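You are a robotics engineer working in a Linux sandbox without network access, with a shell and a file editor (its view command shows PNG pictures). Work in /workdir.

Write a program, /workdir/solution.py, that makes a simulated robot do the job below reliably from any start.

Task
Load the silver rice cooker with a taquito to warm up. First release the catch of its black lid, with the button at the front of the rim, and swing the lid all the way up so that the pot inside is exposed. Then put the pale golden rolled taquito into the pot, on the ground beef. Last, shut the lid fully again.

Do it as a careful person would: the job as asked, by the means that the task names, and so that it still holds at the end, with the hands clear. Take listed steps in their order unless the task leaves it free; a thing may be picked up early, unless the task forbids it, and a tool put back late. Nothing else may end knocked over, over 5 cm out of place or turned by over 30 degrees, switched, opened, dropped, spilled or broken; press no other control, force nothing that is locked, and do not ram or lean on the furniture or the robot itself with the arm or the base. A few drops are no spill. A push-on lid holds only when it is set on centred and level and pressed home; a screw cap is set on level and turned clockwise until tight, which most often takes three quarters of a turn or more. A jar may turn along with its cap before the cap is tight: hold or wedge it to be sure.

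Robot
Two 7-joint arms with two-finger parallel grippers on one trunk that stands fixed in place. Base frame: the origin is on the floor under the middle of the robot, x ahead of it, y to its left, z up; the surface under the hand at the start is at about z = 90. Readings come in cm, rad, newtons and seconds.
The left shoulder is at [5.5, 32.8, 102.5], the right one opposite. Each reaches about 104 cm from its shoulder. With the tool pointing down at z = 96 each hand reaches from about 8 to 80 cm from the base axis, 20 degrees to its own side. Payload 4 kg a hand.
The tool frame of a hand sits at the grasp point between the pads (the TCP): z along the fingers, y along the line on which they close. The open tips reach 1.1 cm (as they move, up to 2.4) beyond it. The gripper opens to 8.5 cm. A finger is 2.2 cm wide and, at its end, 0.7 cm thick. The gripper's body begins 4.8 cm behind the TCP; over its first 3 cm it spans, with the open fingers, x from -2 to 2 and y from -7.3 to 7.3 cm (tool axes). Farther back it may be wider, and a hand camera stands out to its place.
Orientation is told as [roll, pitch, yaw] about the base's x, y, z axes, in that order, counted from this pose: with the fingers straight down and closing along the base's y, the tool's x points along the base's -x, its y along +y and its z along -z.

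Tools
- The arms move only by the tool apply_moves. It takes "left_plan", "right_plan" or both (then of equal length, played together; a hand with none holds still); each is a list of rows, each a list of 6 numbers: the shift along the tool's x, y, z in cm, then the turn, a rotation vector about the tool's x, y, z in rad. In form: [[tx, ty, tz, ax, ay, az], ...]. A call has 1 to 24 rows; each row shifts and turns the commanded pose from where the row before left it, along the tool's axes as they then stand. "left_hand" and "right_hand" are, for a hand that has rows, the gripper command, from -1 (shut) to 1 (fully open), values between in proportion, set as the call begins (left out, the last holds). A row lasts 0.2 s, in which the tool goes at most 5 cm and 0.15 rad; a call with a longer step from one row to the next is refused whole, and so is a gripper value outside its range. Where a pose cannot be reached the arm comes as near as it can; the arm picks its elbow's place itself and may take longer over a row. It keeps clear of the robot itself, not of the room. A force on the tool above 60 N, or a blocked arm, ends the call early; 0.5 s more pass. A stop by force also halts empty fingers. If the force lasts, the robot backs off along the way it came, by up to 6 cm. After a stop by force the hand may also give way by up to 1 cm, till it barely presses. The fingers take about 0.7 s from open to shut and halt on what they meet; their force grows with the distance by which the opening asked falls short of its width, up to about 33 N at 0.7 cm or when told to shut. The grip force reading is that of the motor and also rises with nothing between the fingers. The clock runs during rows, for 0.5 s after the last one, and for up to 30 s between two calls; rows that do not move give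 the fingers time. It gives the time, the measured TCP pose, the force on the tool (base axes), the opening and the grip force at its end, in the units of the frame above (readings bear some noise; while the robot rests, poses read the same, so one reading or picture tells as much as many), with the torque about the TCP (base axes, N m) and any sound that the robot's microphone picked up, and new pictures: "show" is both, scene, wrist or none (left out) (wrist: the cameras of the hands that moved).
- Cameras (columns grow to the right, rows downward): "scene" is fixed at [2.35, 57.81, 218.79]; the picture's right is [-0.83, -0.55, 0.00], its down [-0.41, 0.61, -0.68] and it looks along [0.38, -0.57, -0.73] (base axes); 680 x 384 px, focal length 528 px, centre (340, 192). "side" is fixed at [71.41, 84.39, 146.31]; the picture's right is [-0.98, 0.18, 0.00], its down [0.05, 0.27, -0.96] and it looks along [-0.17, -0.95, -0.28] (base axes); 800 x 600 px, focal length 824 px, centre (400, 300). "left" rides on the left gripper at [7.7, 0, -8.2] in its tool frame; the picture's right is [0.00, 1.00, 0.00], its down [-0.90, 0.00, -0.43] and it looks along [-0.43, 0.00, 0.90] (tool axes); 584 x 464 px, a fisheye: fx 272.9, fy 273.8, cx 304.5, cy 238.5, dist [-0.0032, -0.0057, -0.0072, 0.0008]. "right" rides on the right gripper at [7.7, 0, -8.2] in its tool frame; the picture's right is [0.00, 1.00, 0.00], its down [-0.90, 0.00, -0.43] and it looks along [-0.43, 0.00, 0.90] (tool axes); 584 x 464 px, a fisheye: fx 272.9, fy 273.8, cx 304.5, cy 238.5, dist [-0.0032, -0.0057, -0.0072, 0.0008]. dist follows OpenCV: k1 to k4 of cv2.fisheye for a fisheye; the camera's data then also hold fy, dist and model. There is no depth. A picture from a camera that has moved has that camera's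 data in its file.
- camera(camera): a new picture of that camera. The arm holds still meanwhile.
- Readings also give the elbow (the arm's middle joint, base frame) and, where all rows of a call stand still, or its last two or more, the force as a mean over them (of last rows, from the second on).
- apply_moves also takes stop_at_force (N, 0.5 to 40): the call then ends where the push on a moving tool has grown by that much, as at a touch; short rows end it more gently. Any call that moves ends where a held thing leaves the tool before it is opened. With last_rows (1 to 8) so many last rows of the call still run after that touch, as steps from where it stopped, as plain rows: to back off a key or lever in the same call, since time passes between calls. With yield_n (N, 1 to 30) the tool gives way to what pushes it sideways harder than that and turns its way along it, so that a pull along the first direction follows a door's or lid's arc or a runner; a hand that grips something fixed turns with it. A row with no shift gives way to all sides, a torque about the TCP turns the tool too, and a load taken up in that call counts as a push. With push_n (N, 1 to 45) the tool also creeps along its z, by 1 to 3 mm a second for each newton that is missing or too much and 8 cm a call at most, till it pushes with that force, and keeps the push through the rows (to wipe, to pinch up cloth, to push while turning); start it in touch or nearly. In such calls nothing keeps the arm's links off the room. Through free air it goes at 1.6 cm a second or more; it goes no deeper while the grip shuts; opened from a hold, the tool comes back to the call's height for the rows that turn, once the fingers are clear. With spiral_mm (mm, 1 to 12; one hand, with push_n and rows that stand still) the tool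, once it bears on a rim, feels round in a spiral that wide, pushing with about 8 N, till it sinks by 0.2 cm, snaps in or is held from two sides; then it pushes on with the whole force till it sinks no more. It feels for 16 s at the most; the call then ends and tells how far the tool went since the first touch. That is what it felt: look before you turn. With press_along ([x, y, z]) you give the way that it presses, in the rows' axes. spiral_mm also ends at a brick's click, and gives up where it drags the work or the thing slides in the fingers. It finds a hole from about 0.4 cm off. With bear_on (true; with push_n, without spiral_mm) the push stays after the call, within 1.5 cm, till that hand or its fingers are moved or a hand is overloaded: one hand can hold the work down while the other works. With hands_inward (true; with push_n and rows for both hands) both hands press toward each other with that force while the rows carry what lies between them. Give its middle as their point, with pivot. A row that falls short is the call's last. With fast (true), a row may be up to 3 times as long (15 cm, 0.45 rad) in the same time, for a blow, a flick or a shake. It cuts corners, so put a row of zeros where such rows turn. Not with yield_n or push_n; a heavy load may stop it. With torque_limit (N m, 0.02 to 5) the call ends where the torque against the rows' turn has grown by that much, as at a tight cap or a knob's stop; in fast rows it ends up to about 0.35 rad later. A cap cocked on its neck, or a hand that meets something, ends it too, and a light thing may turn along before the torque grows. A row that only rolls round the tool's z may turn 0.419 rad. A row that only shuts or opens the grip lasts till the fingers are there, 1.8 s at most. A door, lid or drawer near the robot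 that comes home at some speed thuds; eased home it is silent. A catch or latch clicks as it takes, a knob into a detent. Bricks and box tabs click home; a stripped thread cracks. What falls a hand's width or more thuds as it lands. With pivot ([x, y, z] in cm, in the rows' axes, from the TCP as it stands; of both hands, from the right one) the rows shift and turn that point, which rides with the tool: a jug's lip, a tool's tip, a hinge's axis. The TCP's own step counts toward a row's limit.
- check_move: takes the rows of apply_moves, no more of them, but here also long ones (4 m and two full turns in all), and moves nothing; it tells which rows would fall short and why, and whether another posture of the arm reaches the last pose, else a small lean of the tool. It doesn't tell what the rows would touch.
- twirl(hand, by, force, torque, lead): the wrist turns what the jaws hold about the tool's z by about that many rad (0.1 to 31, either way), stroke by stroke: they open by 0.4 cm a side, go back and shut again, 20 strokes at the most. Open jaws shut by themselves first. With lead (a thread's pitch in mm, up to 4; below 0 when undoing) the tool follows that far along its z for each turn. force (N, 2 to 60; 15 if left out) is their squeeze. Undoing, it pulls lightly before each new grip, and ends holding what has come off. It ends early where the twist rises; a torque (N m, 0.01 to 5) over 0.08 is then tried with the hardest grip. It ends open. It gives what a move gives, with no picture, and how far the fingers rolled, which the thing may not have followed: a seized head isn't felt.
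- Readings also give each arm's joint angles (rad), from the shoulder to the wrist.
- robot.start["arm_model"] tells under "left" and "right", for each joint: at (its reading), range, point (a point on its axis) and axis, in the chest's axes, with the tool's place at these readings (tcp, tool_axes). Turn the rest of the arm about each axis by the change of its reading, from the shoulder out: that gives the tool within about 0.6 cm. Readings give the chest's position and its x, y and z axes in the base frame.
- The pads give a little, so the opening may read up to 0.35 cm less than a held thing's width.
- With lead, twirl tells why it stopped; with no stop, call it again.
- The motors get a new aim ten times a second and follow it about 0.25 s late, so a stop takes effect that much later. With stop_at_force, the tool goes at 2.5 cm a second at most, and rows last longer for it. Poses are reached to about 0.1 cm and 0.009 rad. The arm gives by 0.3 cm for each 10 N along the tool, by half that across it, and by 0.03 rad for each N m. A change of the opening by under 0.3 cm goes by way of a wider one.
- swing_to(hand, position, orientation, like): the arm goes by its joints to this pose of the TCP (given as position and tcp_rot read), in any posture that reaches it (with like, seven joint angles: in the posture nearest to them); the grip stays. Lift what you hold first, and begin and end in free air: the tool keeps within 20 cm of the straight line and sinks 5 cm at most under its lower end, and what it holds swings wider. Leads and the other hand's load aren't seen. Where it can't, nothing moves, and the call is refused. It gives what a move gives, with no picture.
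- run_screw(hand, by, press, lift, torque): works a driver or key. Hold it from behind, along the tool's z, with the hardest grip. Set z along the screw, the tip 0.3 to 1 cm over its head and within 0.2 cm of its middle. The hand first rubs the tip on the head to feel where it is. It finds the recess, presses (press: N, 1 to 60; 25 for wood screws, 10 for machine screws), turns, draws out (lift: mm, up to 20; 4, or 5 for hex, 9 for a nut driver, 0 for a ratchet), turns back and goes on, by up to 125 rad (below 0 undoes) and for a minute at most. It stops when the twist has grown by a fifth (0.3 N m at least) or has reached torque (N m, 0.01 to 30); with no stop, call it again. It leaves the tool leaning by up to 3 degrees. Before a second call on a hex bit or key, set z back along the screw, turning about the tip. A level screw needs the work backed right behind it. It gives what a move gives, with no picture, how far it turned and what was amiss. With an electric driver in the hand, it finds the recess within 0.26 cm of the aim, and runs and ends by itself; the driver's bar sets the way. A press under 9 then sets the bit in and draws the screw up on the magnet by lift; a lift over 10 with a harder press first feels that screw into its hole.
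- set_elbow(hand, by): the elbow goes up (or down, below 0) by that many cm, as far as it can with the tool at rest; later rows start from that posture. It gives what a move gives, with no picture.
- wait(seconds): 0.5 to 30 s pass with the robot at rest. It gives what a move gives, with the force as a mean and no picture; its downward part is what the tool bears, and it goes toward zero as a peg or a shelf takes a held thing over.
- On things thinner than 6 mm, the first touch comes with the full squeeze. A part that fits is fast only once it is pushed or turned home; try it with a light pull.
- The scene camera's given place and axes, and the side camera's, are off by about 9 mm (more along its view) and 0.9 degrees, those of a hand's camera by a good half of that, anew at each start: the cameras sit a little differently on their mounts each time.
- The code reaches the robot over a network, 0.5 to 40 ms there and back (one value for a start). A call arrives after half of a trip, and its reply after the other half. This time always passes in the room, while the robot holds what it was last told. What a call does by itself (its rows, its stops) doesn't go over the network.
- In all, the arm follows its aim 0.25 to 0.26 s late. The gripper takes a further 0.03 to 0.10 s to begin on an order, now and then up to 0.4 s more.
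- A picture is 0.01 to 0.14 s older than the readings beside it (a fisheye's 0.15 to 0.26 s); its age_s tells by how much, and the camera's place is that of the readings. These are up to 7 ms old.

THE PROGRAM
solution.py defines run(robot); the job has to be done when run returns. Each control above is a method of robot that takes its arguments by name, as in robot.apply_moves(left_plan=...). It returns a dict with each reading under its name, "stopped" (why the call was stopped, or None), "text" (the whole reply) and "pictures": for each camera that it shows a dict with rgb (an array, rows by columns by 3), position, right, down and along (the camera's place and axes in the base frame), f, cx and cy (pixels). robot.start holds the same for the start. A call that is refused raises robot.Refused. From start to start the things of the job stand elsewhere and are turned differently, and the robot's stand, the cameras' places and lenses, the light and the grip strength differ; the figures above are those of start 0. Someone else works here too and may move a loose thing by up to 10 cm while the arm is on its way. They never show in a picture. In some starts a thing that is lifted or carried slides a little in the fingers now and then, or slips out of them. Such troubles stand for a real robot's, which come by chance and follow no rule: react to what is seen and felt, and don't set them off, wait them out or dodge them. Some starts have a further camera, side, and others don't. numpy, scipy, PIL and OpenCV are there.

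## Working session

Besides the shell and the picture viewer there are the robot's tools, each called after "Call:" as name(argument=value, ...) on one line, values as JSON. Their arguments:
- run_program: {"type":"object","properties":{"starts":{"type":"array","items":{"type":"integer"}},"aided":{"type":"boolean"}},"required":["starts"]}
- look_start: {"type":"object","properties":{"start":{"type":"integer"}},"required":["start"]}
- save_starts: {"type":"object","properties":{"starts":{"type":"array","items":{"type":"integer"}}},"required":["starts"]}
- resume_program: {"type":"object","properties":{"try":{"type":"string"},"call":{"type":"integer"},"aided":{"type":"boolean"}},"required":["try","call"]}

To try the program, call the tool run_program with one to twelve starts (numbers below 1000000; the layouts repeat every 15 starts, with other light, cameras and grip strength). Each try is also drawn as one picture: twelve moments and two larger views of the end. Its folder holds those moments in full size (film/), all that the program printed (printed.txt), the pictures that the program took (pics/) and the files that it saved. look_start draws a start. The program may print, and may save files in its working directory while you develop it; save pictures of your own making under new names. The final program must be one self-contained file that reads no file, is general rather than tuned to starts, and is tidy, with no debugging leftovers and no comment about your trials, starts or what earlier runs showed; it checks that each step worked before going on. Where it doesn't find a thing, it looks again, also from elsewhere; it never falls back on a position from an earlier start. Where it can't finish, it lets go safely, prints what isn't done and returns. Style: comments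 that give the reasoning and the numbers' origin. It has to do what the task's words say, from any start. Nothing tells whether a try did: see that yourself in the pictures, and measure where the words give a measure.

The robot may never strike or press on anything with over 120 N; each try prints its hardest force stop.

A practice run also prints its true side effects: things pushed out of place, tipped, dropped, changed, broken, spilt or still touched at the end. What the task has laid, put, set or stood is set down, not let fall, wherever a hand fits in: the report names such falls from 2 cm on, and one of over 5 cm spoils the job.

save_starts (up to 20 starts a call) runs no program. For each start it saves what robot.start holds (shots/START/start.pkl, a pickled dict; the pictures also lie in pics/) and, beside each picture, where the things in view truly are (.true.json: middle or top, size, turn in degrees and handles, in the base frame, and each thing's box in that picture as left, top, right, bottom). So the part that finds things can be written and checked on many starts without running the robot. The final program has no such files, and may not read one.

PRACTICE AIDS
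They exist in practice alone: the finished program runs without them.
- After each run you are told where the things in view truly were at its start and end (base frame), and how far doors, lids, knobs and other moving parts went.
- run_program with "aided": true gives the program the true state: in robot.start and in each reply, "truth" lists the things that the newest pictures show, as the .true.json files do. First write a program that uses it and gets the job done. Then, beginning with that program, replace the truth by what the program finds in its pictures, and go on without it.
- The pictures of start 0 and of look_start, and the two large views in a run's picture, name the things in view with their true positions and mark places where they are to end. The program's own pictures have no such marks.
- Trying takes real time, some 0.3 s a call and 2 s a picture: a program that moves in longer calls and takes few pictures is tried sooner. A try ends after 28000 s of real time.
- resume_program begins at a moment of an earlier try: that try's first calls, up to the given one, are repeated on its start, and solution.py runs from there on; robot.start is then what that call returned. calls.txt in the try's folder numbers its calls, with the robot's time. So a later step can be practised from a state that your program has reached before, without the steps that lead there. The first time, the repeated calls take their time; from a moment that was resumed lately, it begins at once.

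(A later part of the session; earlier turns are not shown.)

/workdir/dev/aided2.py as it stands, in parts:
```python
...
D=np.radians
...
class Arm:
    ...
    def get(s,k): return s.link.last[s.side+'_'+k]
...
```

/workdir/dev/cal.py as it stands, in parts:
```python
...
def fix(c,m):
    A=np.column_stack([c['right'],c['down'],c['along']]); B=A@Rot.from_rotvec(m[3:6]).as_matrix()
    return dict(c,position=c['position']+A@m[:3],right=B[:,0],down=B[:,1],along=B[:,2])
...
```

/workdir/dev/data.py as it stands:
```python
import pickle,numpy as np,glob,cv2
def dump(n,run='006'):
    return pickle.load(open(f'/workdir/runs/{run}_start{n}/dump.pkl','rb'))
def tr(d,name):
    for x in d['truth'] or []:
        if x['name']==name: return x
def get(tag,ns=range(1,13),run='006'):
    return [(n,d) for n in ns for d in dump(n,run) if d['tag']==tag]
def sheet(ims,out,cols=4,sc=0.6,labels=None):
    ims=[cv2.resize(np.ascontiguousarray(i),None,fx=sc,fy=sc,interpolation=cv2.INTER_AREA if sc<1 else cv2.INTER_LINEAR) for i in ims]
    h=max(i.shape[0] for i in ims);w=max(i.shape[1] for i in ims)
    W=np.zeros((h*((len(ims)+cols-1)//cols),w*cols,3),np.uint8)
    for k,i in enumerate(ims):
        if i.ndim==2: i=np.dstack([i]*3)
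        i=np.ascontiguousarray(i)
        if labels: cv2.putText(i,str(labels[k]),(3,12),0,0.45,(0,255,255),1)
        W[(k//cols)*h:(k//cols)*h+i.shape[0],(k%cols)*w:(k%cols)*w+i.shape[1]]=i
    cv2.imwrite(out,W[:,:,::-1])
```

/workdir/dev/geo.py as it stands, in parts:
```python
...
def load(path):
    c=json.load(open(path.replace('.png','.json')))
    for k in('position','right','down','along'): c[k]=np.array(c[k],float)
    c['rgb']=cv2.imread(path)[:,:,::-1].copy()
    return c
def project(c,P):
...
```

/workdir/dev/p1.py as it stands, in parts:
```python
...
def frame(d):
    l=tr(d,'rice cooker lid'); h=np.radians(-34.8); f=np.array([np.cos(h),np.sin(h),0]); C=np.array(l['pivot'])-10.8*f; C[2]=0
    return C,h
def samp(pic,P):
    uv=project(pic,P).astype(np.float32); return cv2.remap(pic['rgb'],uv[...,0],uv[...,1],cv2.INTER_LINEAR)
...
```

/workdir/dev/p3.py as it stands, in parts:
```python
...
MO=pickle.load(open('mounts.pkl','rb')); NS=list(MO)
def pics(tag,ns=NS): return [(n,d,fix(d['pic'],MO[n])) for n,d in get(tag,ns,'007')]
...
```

View /workdir/m0.png

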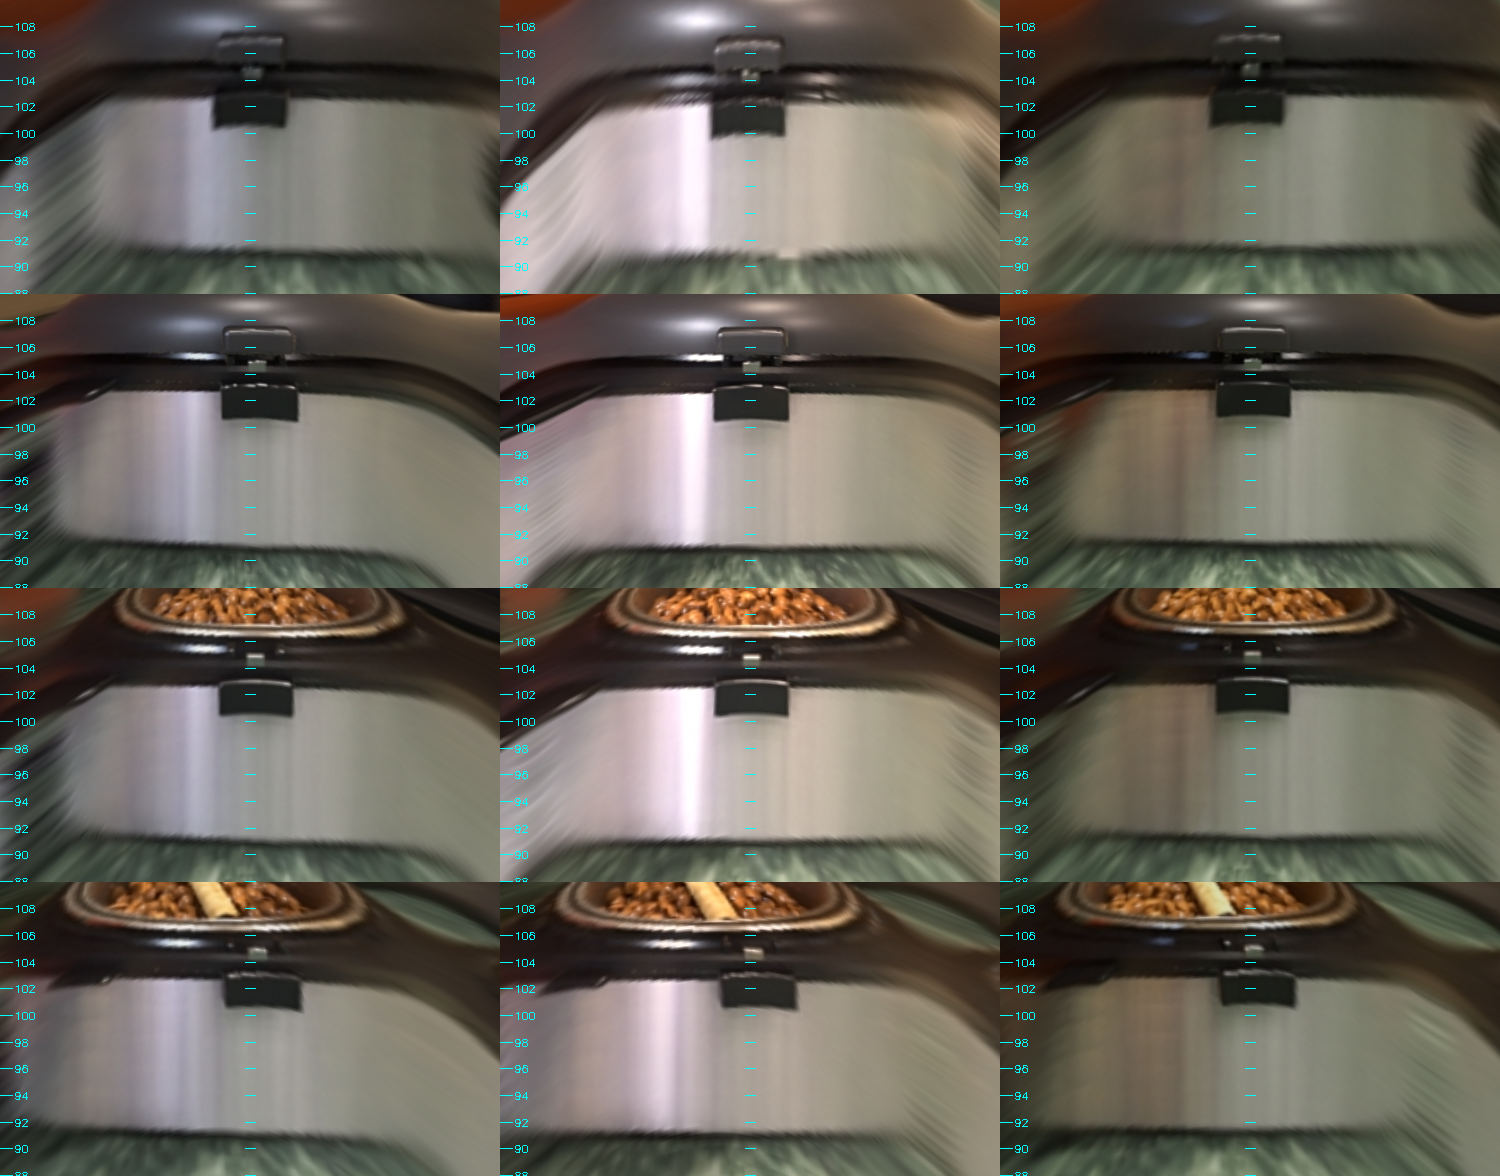

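View /workdir/m1.png

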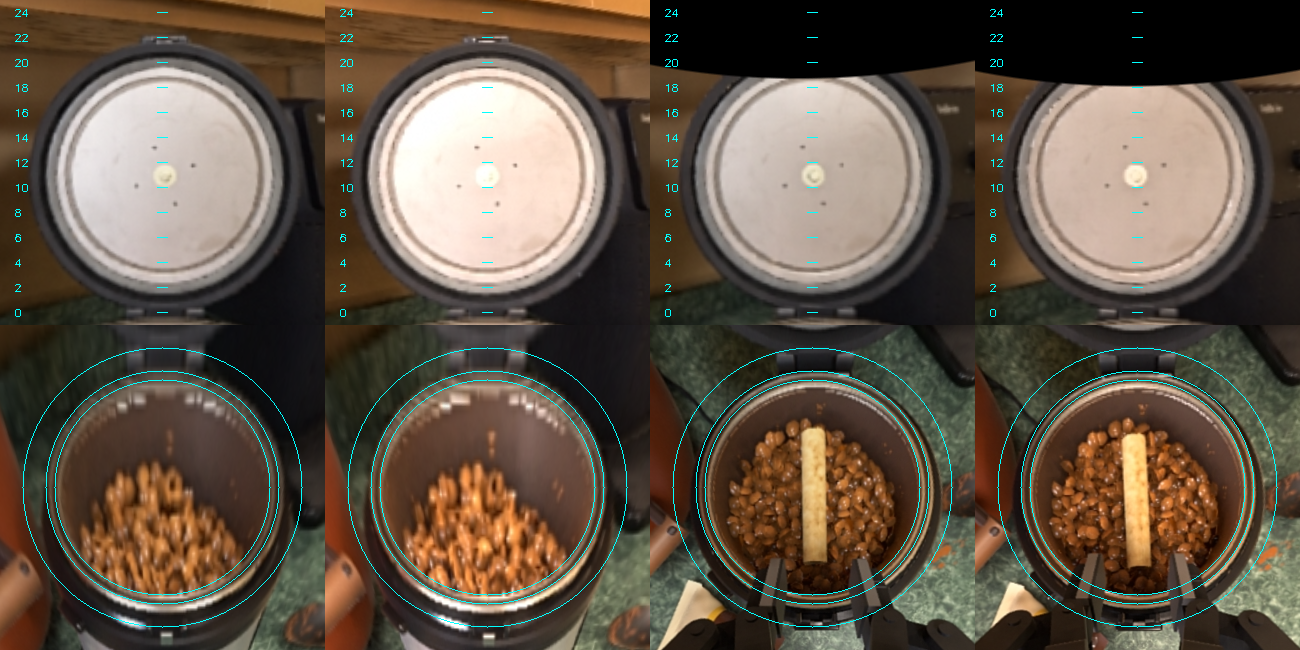

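```bash
cd /workdir/dev; cat > p4.py <<'E'
from p3 import *
from geo import load
import json
def counter(c):
    X,Y=np.meshgrid(np.arange(35,65,.5),np.arange(-20,20,.5)); v=samp(c,np.stack([X,Y,X*0+90],-1)).reshape(-1,3).astype(float)
    v=v[v.min(1)>20]; return np.median(v,0)
def feat(v,k):
    v=np.log((np.asarray(v,float)+5)/(k+5)); return np.stack([v[...,0]-v[...,1],v[...,2]-v[...,1],v[...,1]],-1)
for run,ns in(('006',range(1,13)),('007',NS)):
  for n in ns:
    d={x['tag']:x for x in dump(n,run)}
    k=counter(d['survey']['pic']); o=[]
    for tag in('search','low','above','placed'):
        x=d[tag]; t=tr(x,'taquito')
        if not t: o.append('-'); continue
        c=fix(x['pic'],MO[n]) if run=='007' else x['pic']
        a=np.radians(t['yaw']); P=np.array(t['centre'])+np.arange(-4,4,.1)[:,None]*[np.cos(a),np.sin(a),0]
        v=samp(c,P[None])[0]; o.append(str(np.median(feat(v,k),0)))
    x=d['placed'];C,h=frame(x); P=C+[0,0,102]+np.array([[np.cos(h+1.57)*s,np.sin(h+1.57)*s,0] for s in np.r_[-6:-2:.1,2:6:.1]])
    fb=feat(samp(x['pic'],P[None])[0],k)
    X,Y=np.meshgrid(np.arange(40,60,.2),np.arange(-20,15,.2)); v=samp(d['search']['pic'],np.stack([X,Y,X*0+90],-1)).reshape(-1,3)
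    print(n,k.astype(int),*o,'beef',np.median(fb,0),'ctr a',np.percentile(feat(v,k)[:,0],[5,50,90]))
E
python p4.py
```

```text
1 [118 134 115] [ 0.03  0.02 -0.05] [ 0.02  0.03 -0.39] [ 0.3  -0.05 -1.35] [ 0.65 -0.64 -1.08] beef [ 0.62 -0.56 -0.58] ctr a [-0.03  0.01  0.04]
2 [131 150 121] [ 0.34 -0.37  0.27] [ 0.32 -0.35  0.26] [ 0.36 -0.38 -0.11] [ 0.21 -0.19  0.37] beef [ 0.61 -0.59 -0.7 ] ctr a [-0.03  0.01  0.05]
3 [111 133 116] [ 0.31 -0.29  0.15] [ 0.18 -0.01  0.4 ] [ 0.38 -0.39 -0.14] [ 0.2  -0.16  0.49] beef [ 0.62 -0.59 -0.47] ctr a [-0.03  0.01  0.05]
4 [137 150 119] [ 0.18 -0.11  0.35] [ 0.29 -0.23  0.18] [ 0.36 -0.32 -0.41] [ 0.25 -0.2   0.34] beef [ 0.59 -0.55 -0.46] ctr a [-0.03  0.01  0.05]
5 [113 139 117] [ 0.24 -0.22  0.41] [ 0.19 -0.14  0.34] [ 0.38 -0.38 -0.38] [ 0.22 -0.19  0.45] beef [ 0.6  -0.56 -0.53] ctr a [-0.03  0.01  0.06]
6 [ 96 115  95] [ 0.31 -0.23  0.58] [ 0.34 -0.3   0.46] [ 0.43 -0.42 -0.24] [ 0.36 -0.35  0.39] beef [ 0.64 -0.56 -0.67] ctr a [-0.02  0.02  0.05]
7 [120 135 116] [ 0.21 -0.23  0.52] [ 0.15 -0.12  0.44] [ 0.39 -0.39 -0.39] [ 0.2  -0.18  0.52] beef [ 0.61 -0.57 -0.4 ] ctr a [-0.03  0.01  0.06]
8 [116 131 108] [ 0.14 -0.03  0.56] [ 0.31 -0.26  0.26] [ 0.43 -0.42 -0.49] [ 0.28 -0.26  0.4 ] beef [ 0.6  -0.55 -0.49] ctr a [-0.03  0.01  0.05]
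9 [103 112  90] [ 0.18  0.15 -0.89] [ 0.32 -0.27  0.23] [ 0.33 -0.26 -0.03] [ 0.29 -0.21  0.35] beef [ 0.63 -0.6  -0.62] ctr a [-0.03  0.01  0.04]
10 [129 143 119] [ 0.14 -0.12  0.52] [ 0.2  -0.14  0.46] [ 0.37 -0.34 -0.3 ] [ 0.28 -0.26  0.38] beef [ 0.64 -0.68 -0.57] ctr a [-0.03  0.02  0.05]
11 [162 184 163] [ 0.23 -0.28  0.2 ] [ 0.34 -0.36  0.02] [ 0.38 -0.41 -0.49] [ 0.13 -0.17  0.32] beef [ 0.6  -0.61 -0.59] ctr a [-0.03  0.01  0.05]
12 [138 160 130] [ 0.27 -0.24  0.32] [ 0.3  -0.28  0.21] [ 0.38 -0.37 -0.28] [ 0.23 -0.16  0.35] beef [ 0.59 -0.56 -0.52] ctr a [-0.03  0.01  0.05]
13 [114 128 105] [ 0.13 -0.01  0.52] [ 0.24 -0.18  0.54] [ 0.35 -0.29 -0.13] [ 0.29 -0.22  0.4 ] beef [ 0.63 -0.56 -0.7 ] ctr a [-0.02  0.02  0.05]
14 [163 186 157] [0.13 0.16 0.31] [0.13 0.16 0.31] [ 0.37 -0.35 -0.29] [ 0.15 -0.14  0.29] beef [ 0.6  -0.59 -0.64] ctr a [-0.02  0.01  0.04]
16 [114 132 106] [ 0.23 -0.05 -1.36] [ 0.41 -0.41 -0.29] [ 0.44 -0.42 -0.51] [ 0.26 -0.22  0.36] beef [ 0.63 -0.61 -0.64] ctr a [-0.03  0.02  0.05]
18 [148 156 125] [ 0.14 -0.25  0.39] [ 0.11 -0.21  0.42] [ 0.37 -0.37 -0.24] [ 0.26 -0.28  0.27] beef [ 0.61 -0.54 -0.69] ctr a [-0.02  0.01  0.04]
19 [144 164 135] [ 0.18 -0.13  0.32] [ 0.36 -0.37  0.  ] [ 0.41 -0.42 -0.53] [ 0.21 -0.24  0.34] beef [ 0.62 -0.58 -0.56] ctr a [-0.03  0.02  0.06]
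23 [121 135 107] [ 0.13 -0.07  0.5 ] [ 0.23 -0.19  0.33] [ 0.41 -0.43 -0.46] [ 0.19 -0.18  0.48] beef [ 0.6  -0.6  -0.36] ctr a [-0.03  0.01  0.06]
```

```bash
cd /workdir/dev; python -c "
from data import *
ims=[];lb=[]
for n in (14,18,16):
  d={x['tag']:x for x in dump(n,'007')}
  for t in ('c2','search','over','low'): ims.append(d[t]['pic']['rgb']); lb.append(f'{n} {t}')
sheet(ims,'/workdir/m0.png',4,0.75,lb)
"
```

```text
(no output)
```

View /workdir/m0.png

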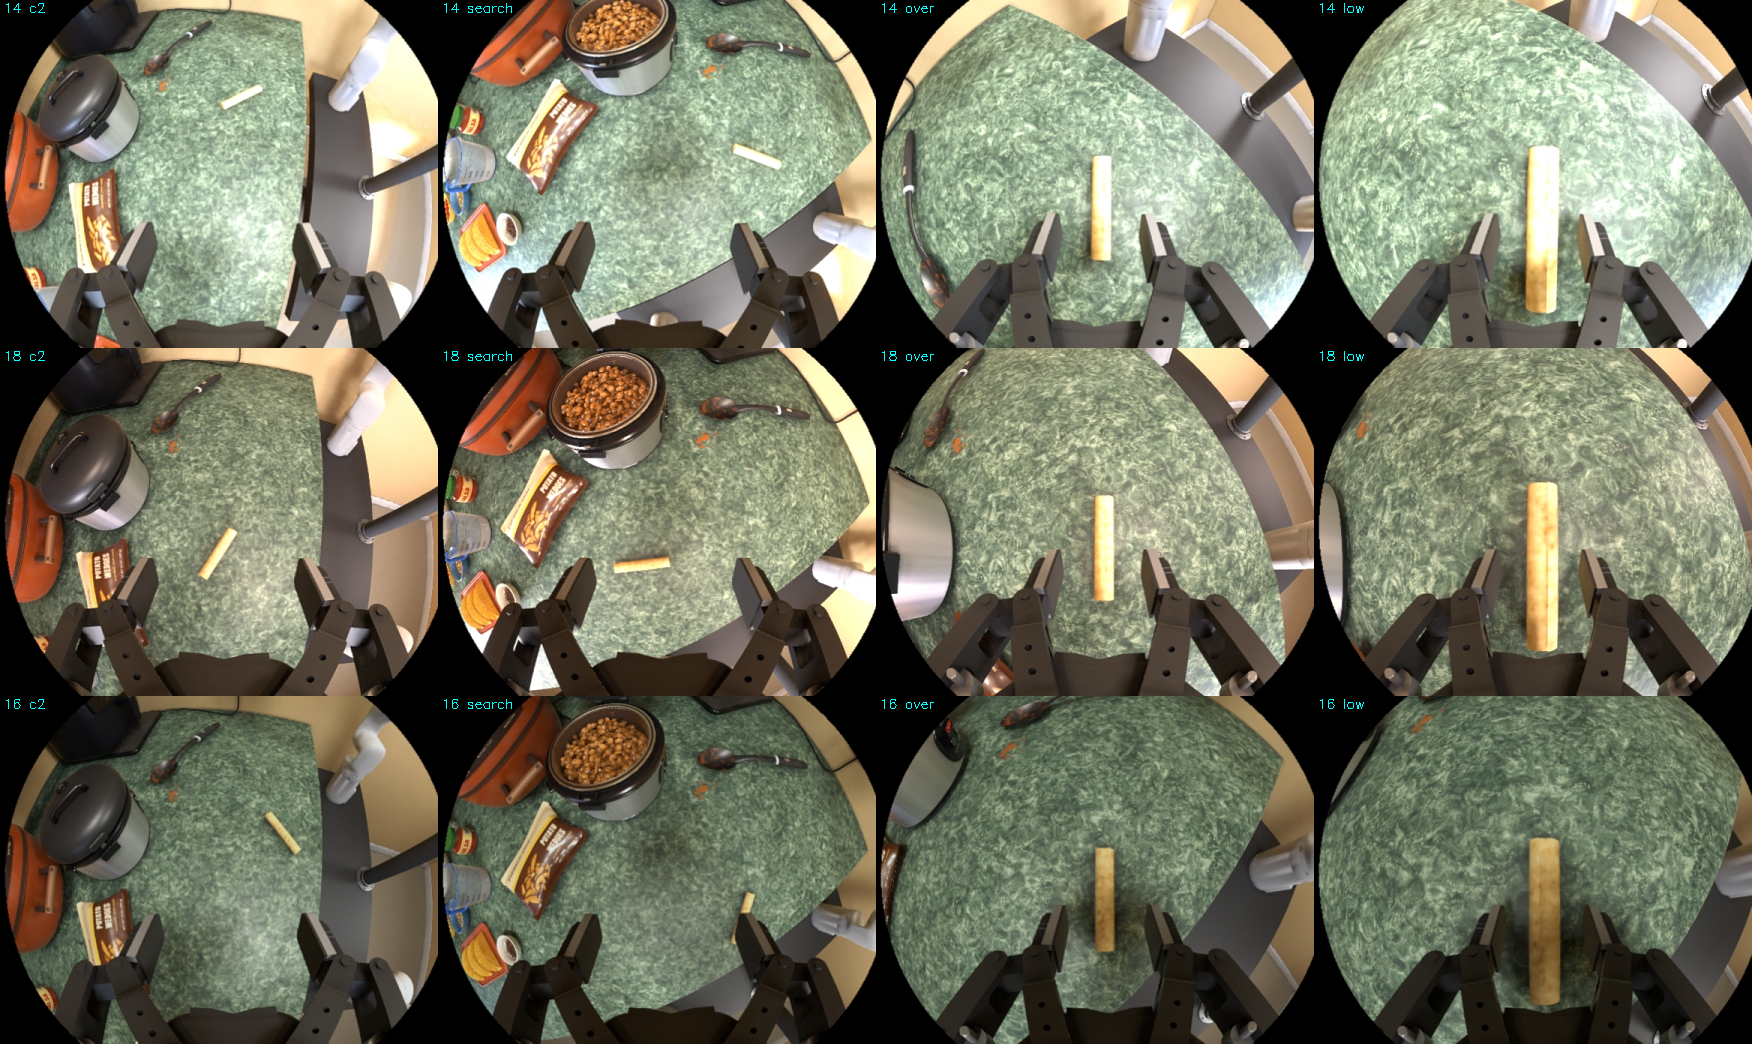

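```bash
cd /workdir/dev; cat > p5.py <<'E'
from p3 import *
for run,ns in(('006',range(1,13)),('007',NS)):
  for n in ns:
    o=[];T=[]
    for x in dump(n,run):
        t=tr(x,'taquito')
        if not t or x['tag']=='start': continue
        if x['tag'] in('lifted','before','above'):
            R=x['R'];h=np.arctan2(R[0,1],-R[1,1]); F=np.array([[np.cos(h),np.sin(h),0],[-np.sin(h),np.cos(h),0],[0,0,1]])
            o.append(f"{F@(t['centre']-x['p'])} t{t['tilt']}")
        if x['tag'] in('c2','survey','search','over','low'):
            s=(t['centre'][:2],t['yaw'])
            if not T or T[-1][1]!=s: T.append((x['tag'],s))
    print(n,*o,T)
E
python p5.py; cat ../runs/007_start13/calls.txt | sed -n 36,52p
```

```text
1 [ 0.52 -0.   -1.8 ] t1 [ 0.55  0.04 -1.79] t0 [ 0.56  0.02 -1.82] t0 [('survey', ([30.9, -1.4], -47.0))]
2 [ 0.75  0.   -1.84] t0 [ 0.76 -0.02 -1.85] t0 [ 0.75 -0.01 -1.81] t1 [('survey', ([42.1, 10.3], 13.0))]
3 [ 0.61 -0.02 -1.77] t42 [ 0.61 -0.06 -1.81] t43 [ 0.59 -0.01 -1.81] t42 [('survey', ([43.0, 17.0], 68.0)), ('low', ([36.4, 19.7], 70.0))]
4 [ 0.75 -0.01 -1.86] t2 [ 0.67  0.01 -1.98] t1 [ 0.68 -0.05 -2.12] t0 [('survey', ([35.5, 2.9], 152.0))]
5 [ 0.82 -0.02 -1.86] t1 [ 0.82  0.03 -1.82] t0 [ 0.81  0.01 -1.85] t0 [('survey', ([39.7, 5.4], 17.0))]
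6 [ 0.56  0.   -1.86] t0 [ 0.51 -0.04 -1.83] t1 [ 0.52  0.01 -1.83] t0 [('survey', ([50.8, 15.2], 117.0))]
7 [ 0.54 -0.02 -1.79] t1 [ 0.53 -0.06 -1.84] t0 [ 0.49  0.02 -1.83] t0 [('survey', ([54.3, 15.5], 70.0))]
8 [ 0.81 -0.01 -1.85] t1 [ 0.82 -0.   -1.84] t0 [ 0.81 -0.04 -1.81] t1 [('survey', ([41.7, -8.8], -6.0))]
9 [ 0.8   0.03 -1.87] t0 [ 0.74 -0.05 -1.85] t0 [ 0.74 -0.06 -1.79] t0 [('survey', ([27.1, -0.4], 106.0))]
10 [ 0.73 -0.05 -1.89] t0 [ 0.72  0.1  -1.82] t0 [ 0.69 -0.04 -1.81] t0 [('survey', ([54.8, 5.7], -161.0))]
11 [ 0.67 -0.02 -1.83] t0 [ 0.67 -0.   -2.02] t0 [ 0.7  -0.   -2.03] t1 [('survey', ([51.7, 3.3], -10.0))]
12 [ 0.7   0.06 -1.84] t0 [ 0.65  0.03 -1.77] t0 [ 0.67 -0.05 -1.81] t1 [('survey', ([37.1, 11.7], -82.0))]
13 [ 0.78 -0.03 -1.85] t1 [ 0.8   0.   -1.84] t1 [ 0.7 -0.  -1.9] t1 [('c2', ([39.5, -12.6], -168.0))]
14 [ 0.83 -0.   -1.78] t1 [ 0.87 -0.02 -1.83] t1 [ 0.84 -0.03 -1.79] t0 [('c2', ([42.6, -11.7], 44.0))]
16 [ 0.81  0.02 -1.78] t0 [ 0.71 -0.03 -1.79] t0 [ 0.78  0.04 -1.81] t0 [('c2', ([30.9, -1.4], -47.0))]
18 [ 0.59  0.03 -2.07] t0 [ 0.65 -0.01 -2.35] t0 [ 0.6  -0.06 -2.53] t0 [('c2', ([43.0, 17.0], 68.0))]
19 [ 0.61 -0.06 -1.74] t1 [ 0.61 -0.04 -1.81] t0 [ 0.65 -0.04 -1.79] t0 [('c2', ([35.5, 2.9], 152.0))]
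23 [ 0.69 -0.02 -1.81] t0 [ 0.64  0.02 -1.82] t1 [ 0.64  0.02 -1.83] t1 [('c2', ([41.7, -8.8], -6.0))]
36 55.9 s apply_moves
37 56.9 s wait
38 56.9 s camera
39 59.6 s apply_moves
40 60.3 s apply_moves
41 62.0 s apply_moves
42 62.9 s apply_moves
43 63.9 s wait
44 63.9 s camera
45 66.7 s apply_moves
46 67.7 s wait
47 67.7 s camera
48 70.4 s apply_moves
49 71.4 s wait
50 71.4 s camera
51 74.4 s apply_moves
52 76.5 s apply_moves
```

```bash
cd /workdir/dev; cat > p6.py <<'E'
from p3 import *
import json,glob
print([(x['tag'],x['opening']) for x in dump(18,'007') if x['tag'] in('lifted','before','above')])
UP=np.array([0,0,1.]);D=np.radians
def flat(h): return np.array([np.cos(h),np.sin(h),0.])
S=np.array([6,33.5,102.5]);rng=np.random.default_rng(0)
def best(T,yaw):
    o=[]
    for h in(yaw,yaw+np.pi):
        for t in(0,15,35,45):
            z=np.sin(D(t))*flat(h)-np.cos(D(t))*UP
            d=[np.linalg.norm(np.r_[T,92.7+k]-31*z-S) for k in(0,10)]
            o.append((min(71.5-max(d),min(d)-26),t))
    return max(o)
for n in range(15):
    t=None
    for f in glob.glob(f'/workdir/shots/{n}/pics/*.true.json'):
        j=json.load(open(f)); j=j if isinstance(j,list) else j.get('things',j)
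        for x in j:
            if x['name']=='taquito': t=x
    T=np.array(t['centre'][:2]);y=D(t['yaw'])
    m=[best(T+rng.uniform(4,10)*flat(rng.uniform(0,7))[:2],y+rng.normal(0,.3))[0] for _ in range(300)]
    print(n,T,t['yaw'],np.round(best(T,y),1),'moved: min',round(min(m),1),'frac<0',np.mean(np.array(m)<0).round(2))
E
python p6.py
```

```text
[('lifted', 1.97), ('before', 1.97), ('above', 1.97)]
0 [ 37.  -26.6] -80.0 [19.4 45. ] moved: min -5.3 frac<0 0.0
1 [30.9 -1.4] -47.0 [18.5  0. ] moved: min 16.5 frac<0 0.0
2 [42.1 10.3] 13.0 [18.4  0. ] moved: min 16.6 frac<0 0.0
3 [43. 17.] 68.0 [21. 45.] moved: min 14.3 frac<0 0.0
4 [35.5  2.9] 152.0 [18.8  0. ] moved: min 16.4 frac<0 0.0
5 [39.7  5.4] 17.0 [18.8 15. ] moved: min 11.5 frac<0 0.0
6 [50.8 15.2] 117.0 [19.3 15. ] moved: min 7.3 frac<0 0.0
7 [54.3 15.5] 70.0 [11.4 45. ] moved: min 4.5 frac<0 0.0
8 [41.7 -8.8] -6.0 [20.4 35. ] moved: min 2.3 frac<0 0.0
9 [27.1 -0.4] 106.0 [19.2  0. ] moved: min 16.5 frac<0 0.0
10 [54.8  5.7] -161.0 [20.4 45. ] moved: min 2.3 frac<0 0.0
11 [51.7  3.3] -10.0 [16.1 35. ] moved: min 9.0 frac<0 0.0
12 [37.1 11.7] -82.0 [18.3 15. ] moved: min 15.5 frac<0 0.0
13 [ 39.5 -12.6] -168.0 [14.9 45. ] moved: min 1.4 frac<0 0.0
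14 [ 42.6 -11.7] 44.0 [ 7.2 45. ] moved: min -3.0 frac<0 0.01
```

```bash
cd /workdir/dev; cat > p7.py <<'E'
from p3 import *
from scipy.optimize import minimize
from scipy.ndimage import map_coordinates
UP=np.array([0,0,1.]);D=np.radians
def flat(h): return np.stack([np.cos(h),np.sin(h),0*h],-1)
def counter(n,run):
    c=[x for x in dump(n,run) if x['tag']=='search'][0]['pic']; return np.median(c['rgb'][100:260,150:450].reshape(-1,3),0)
def sm(im,c,P):
    uv=project(c,P); return map_coordinates(im,[uv[...,1],uv[...,0]],order=1)
V=[]
for tag in('survey','front','open','watch','before','search','shut2','c2','shut3'):
    for n,d,c in pics(tag):
        if not tr(d,'rice cooker lid'): continue
        C,h=frame(d); a0=np.arctan2(*(c['position']-C)[1::-1])
        V.append((tag,c,C,h,a0,np.log(c['rgb'][...,1]+10.)))
az=D(np.arange(-45,46,3))
def fit(name,f,x0):
    best=None
    for k in range(6):
        s=minimize(lambda x:-np.mean([f(v,x) for v in V]),np.array(x0)+np.random.normal(0,.2,len(x0)),method='Nelder-Mead')
        if best is None or s.fun<best.fun: best=s
    print(name,best.x,round(best.fun,2))
def ring(v,r,z,dz): return sm(v[5],v[1],v[2]+r*flat(v[4]+az)+UP*(z+dz))
fit('top',lambda v,x:np.mean(ring(v,*x,-.25)-ring(v,*x,.25)),[11,103.5])
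fit('foot',lambda v,x:np.mean(ring(v,*x,.25)-ring(v,*x,-.25)),[10.4,91])
def bt(v,r,s,z): 
    f=flat(np.array(v[3]));rt=np.cross(f,UP); return sm(v[5],v[1],v[2]-r*f+np.asarray(s)[...,None]*rt+np.asarray(z)[...,None]*UP)
s=np.linspace(-1.5,1.5,7)
fit('bbot',lambda v,x:np.mean(bt(v,x[0],s,x[1]-.2)-bt(v,x[0],s,x[1]+.2)),[11.6,101.7])
fit('bside',lambda v,x:np.mean([bt(v,11.6,k*(x[0]+.2)+x[1],[102.,102.3])-bt(v,11.6,k*(x[0]-.2)+x[1],[102.,102.3]) for k in(-1,1)]),[2.1,0])
for run,ns in(('006',range(1,13)),('007',NS)):
  for n in ns:
    k=counter(n,run); d=[x for x in dump(n,run) if x['tag']=='survey'][0]; c=d['pic'] if run=='006' else fix(d['pic'],MO[n]); C,h=frame(d);a0=np.arctan2(*(c['position']-C)[1::-1])
    o=[]
    for r,z in((10.4,96),(9,109)):
        v=(samp(c,(C+r*flat(a0+az)+UP*z)[None])[0]+5.)/(k+5); o.append(np.percentile(np.c_[np.log(v[:,0]/v[:,1]),np.log(v[:,2]/v[:,1]),v[:,1]],[10,90],axis=0).T.ravel())
    print(n,k,*o)
E
python p7.py
```

```text
top [ 10.88 102.92] -0.59
foot [10.55 91.21] -0.52
bbot [ 11.5  101.64] -0.84
bside [2.02 0.14] -0.97
1 [130. 142. 121.] [0.05 0.1  0.11 0.27 0.95 1.2 ] [0.09 0.14 0.13 0.28 0.48 1.13]
2 [127. 145. 117.] [0.07 0.11 0.07 0.28 1.01 1.19] [0.15 0.2  0.09 0.19 0.48 1.1 ]
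3 [ 93. 107.  94.] [0.06 0.11 0.07 0.22 1.23 1.46] [0.1  0.15 0.11 0.22 0.63 1.13]
4 [115. 125.  98.] [0.07 0.14 0.09 0.28 1.08 1.25] [0.14 0.18 0.13 0.22 0.49 1.41]
5 [111. 135. 114.] [0.08 0.14 0.07 0.19 0.92 1.13] [0.14 0.17 0.12 0.18 0.45 1.28]
6 [107. 125. 104.] [0.08 0.11 0.07 0.27 0.87 1.22] [0.14 0.2  0.11 0.21 0.43 1.02]
7 [134. 151. 130.] [0.09 0.18 0.07 0.13 0.74 0.96] [0.16 0.21 0.11 0.17 0.38 0.74]
8 [114. 130. 107.] [0.07 0.11 0.06 0.34 0.92 1.21] [0.14 0.21 0.09 0.25 0.47 1.15]
9 [105. 110.  88.] [0.04 0.08 0.07 0.33 1.08 1.28] [0.06 0.16 0.09 0.31 0.55 1.28]
10 [135. 148. 123.] [0.09 0.16 0.03 0.22 0.8  0.93] [0.12 0.19 0.08 0.24 0.42 1.1 ]
11 [154. 175. 155.] [0.09 0.16 0.04 0.15 0.92 1.1 ] [0.12 0.2  0.1  0.2  0.49 1.08]
12 [132. 148. 120.] [0.01 0.08 0.1  0.33 1.11 1.49] [0.07 0.17 0.09 0.28 0.58 1.34]
13 [102. 114.  94.] [0.09 0.13 0.06 0.27 1.03 1.35] [0.16 0.21 0.1  0.2  0.48 1.12]
14 [158. 177. 150.] [0.07 0.13 0.08 0.23 0.95 1.12] [0.12 0.17 0.1  0.17 0.46 1.14]
16 [ 96. 107.  86.] [0.06 0.12 0.1  0.18 1.04 1.46] [0.11 0.16 0.14 0.18 0.54 1.54]
18 [140. 145. 116.] [0.07 0.11 0.09 0.26 1.07 1.49] [0.14 0.19 0.09 0.21 0.55 1.17]
19 [111. 124. 102.] [0.07 0.18 0.06 0.14 1.02 1.33] [0.13 0.18 0.12 0.17 0.53 1.47]
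23 [115. 128. 102.] [0.08 0.19 0.05 0.12 0.8  1.09] [0.13 0.21 0.11 0.18 0.44 1.23]
```

```bash
cd /workdir/dev; python -c "
from p3 import *
for n in NS:
  d={x['tag']:x for x in dump(n,'007')}; C,h=frame(d['survey']); f=np.array([np.cos(h),np.sin(h),0])
  print(n,d['before']['p']-(C-22*f+[0,0,111]),d['above']['p']-(C-.7*f+[0,0,107]),d['survey']['p']-[48,20,122],d['c2']['p']-[40,22,122],d['watch']['p']-(C-30*f+[0,0,114]-8*np.cross(f,[0,0,1])))
"; grep -rl "check_move" /workdir/runs/*/calls.txt /workdir/dev/*.py | head; grep -rh -A6 "fall short\|falls short" /workdir/runs/*/printed.txt | head -30
```

```text
13 [-0.73 -0.17 -0.06] [ 0.57 -0.06  0.4 ] [ 0.01 -0.26  0.11] [ 0.23  0.41 -0.1 ] [-0.2   0.08  0.2 ]
14 [-0.28  0.19 -0.07] [ 0.07 -0.06 -0.01] [-0.07  0.   -0.1 ] [ 0.02  0.01 -0.11] [-0.03 -0.03 -0.3 ]
16 [-0.04  0.01 -0.11] [0.08 0.05 0.01] [0.09 0.1  0.01] [ 0.12  0.31 -0.08] [-0.03  0.04  0.15]
18 [-0.1   0.16  0.05] [-0.12 -0.07 -0.07] [-0.07 -0.1  -0.2 ] [ 0.01 -0.06  0.  ] [0.19 0.11 0.08]
19 [-0.15 -0.24  0.11] [-0.27  0.05 -0.11] [-0.03 -0.15 -0.01] [-0.08 -0.13 -0.17] [-0.05 -0.02  0.06]
23 [0.09 0.13 0.02] [ 0.   -0.21 -0.07] [ 0.03 -0.03 -0.02] [-0.03 -0.04  0.09] [0.09 0.14 0.05]
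```

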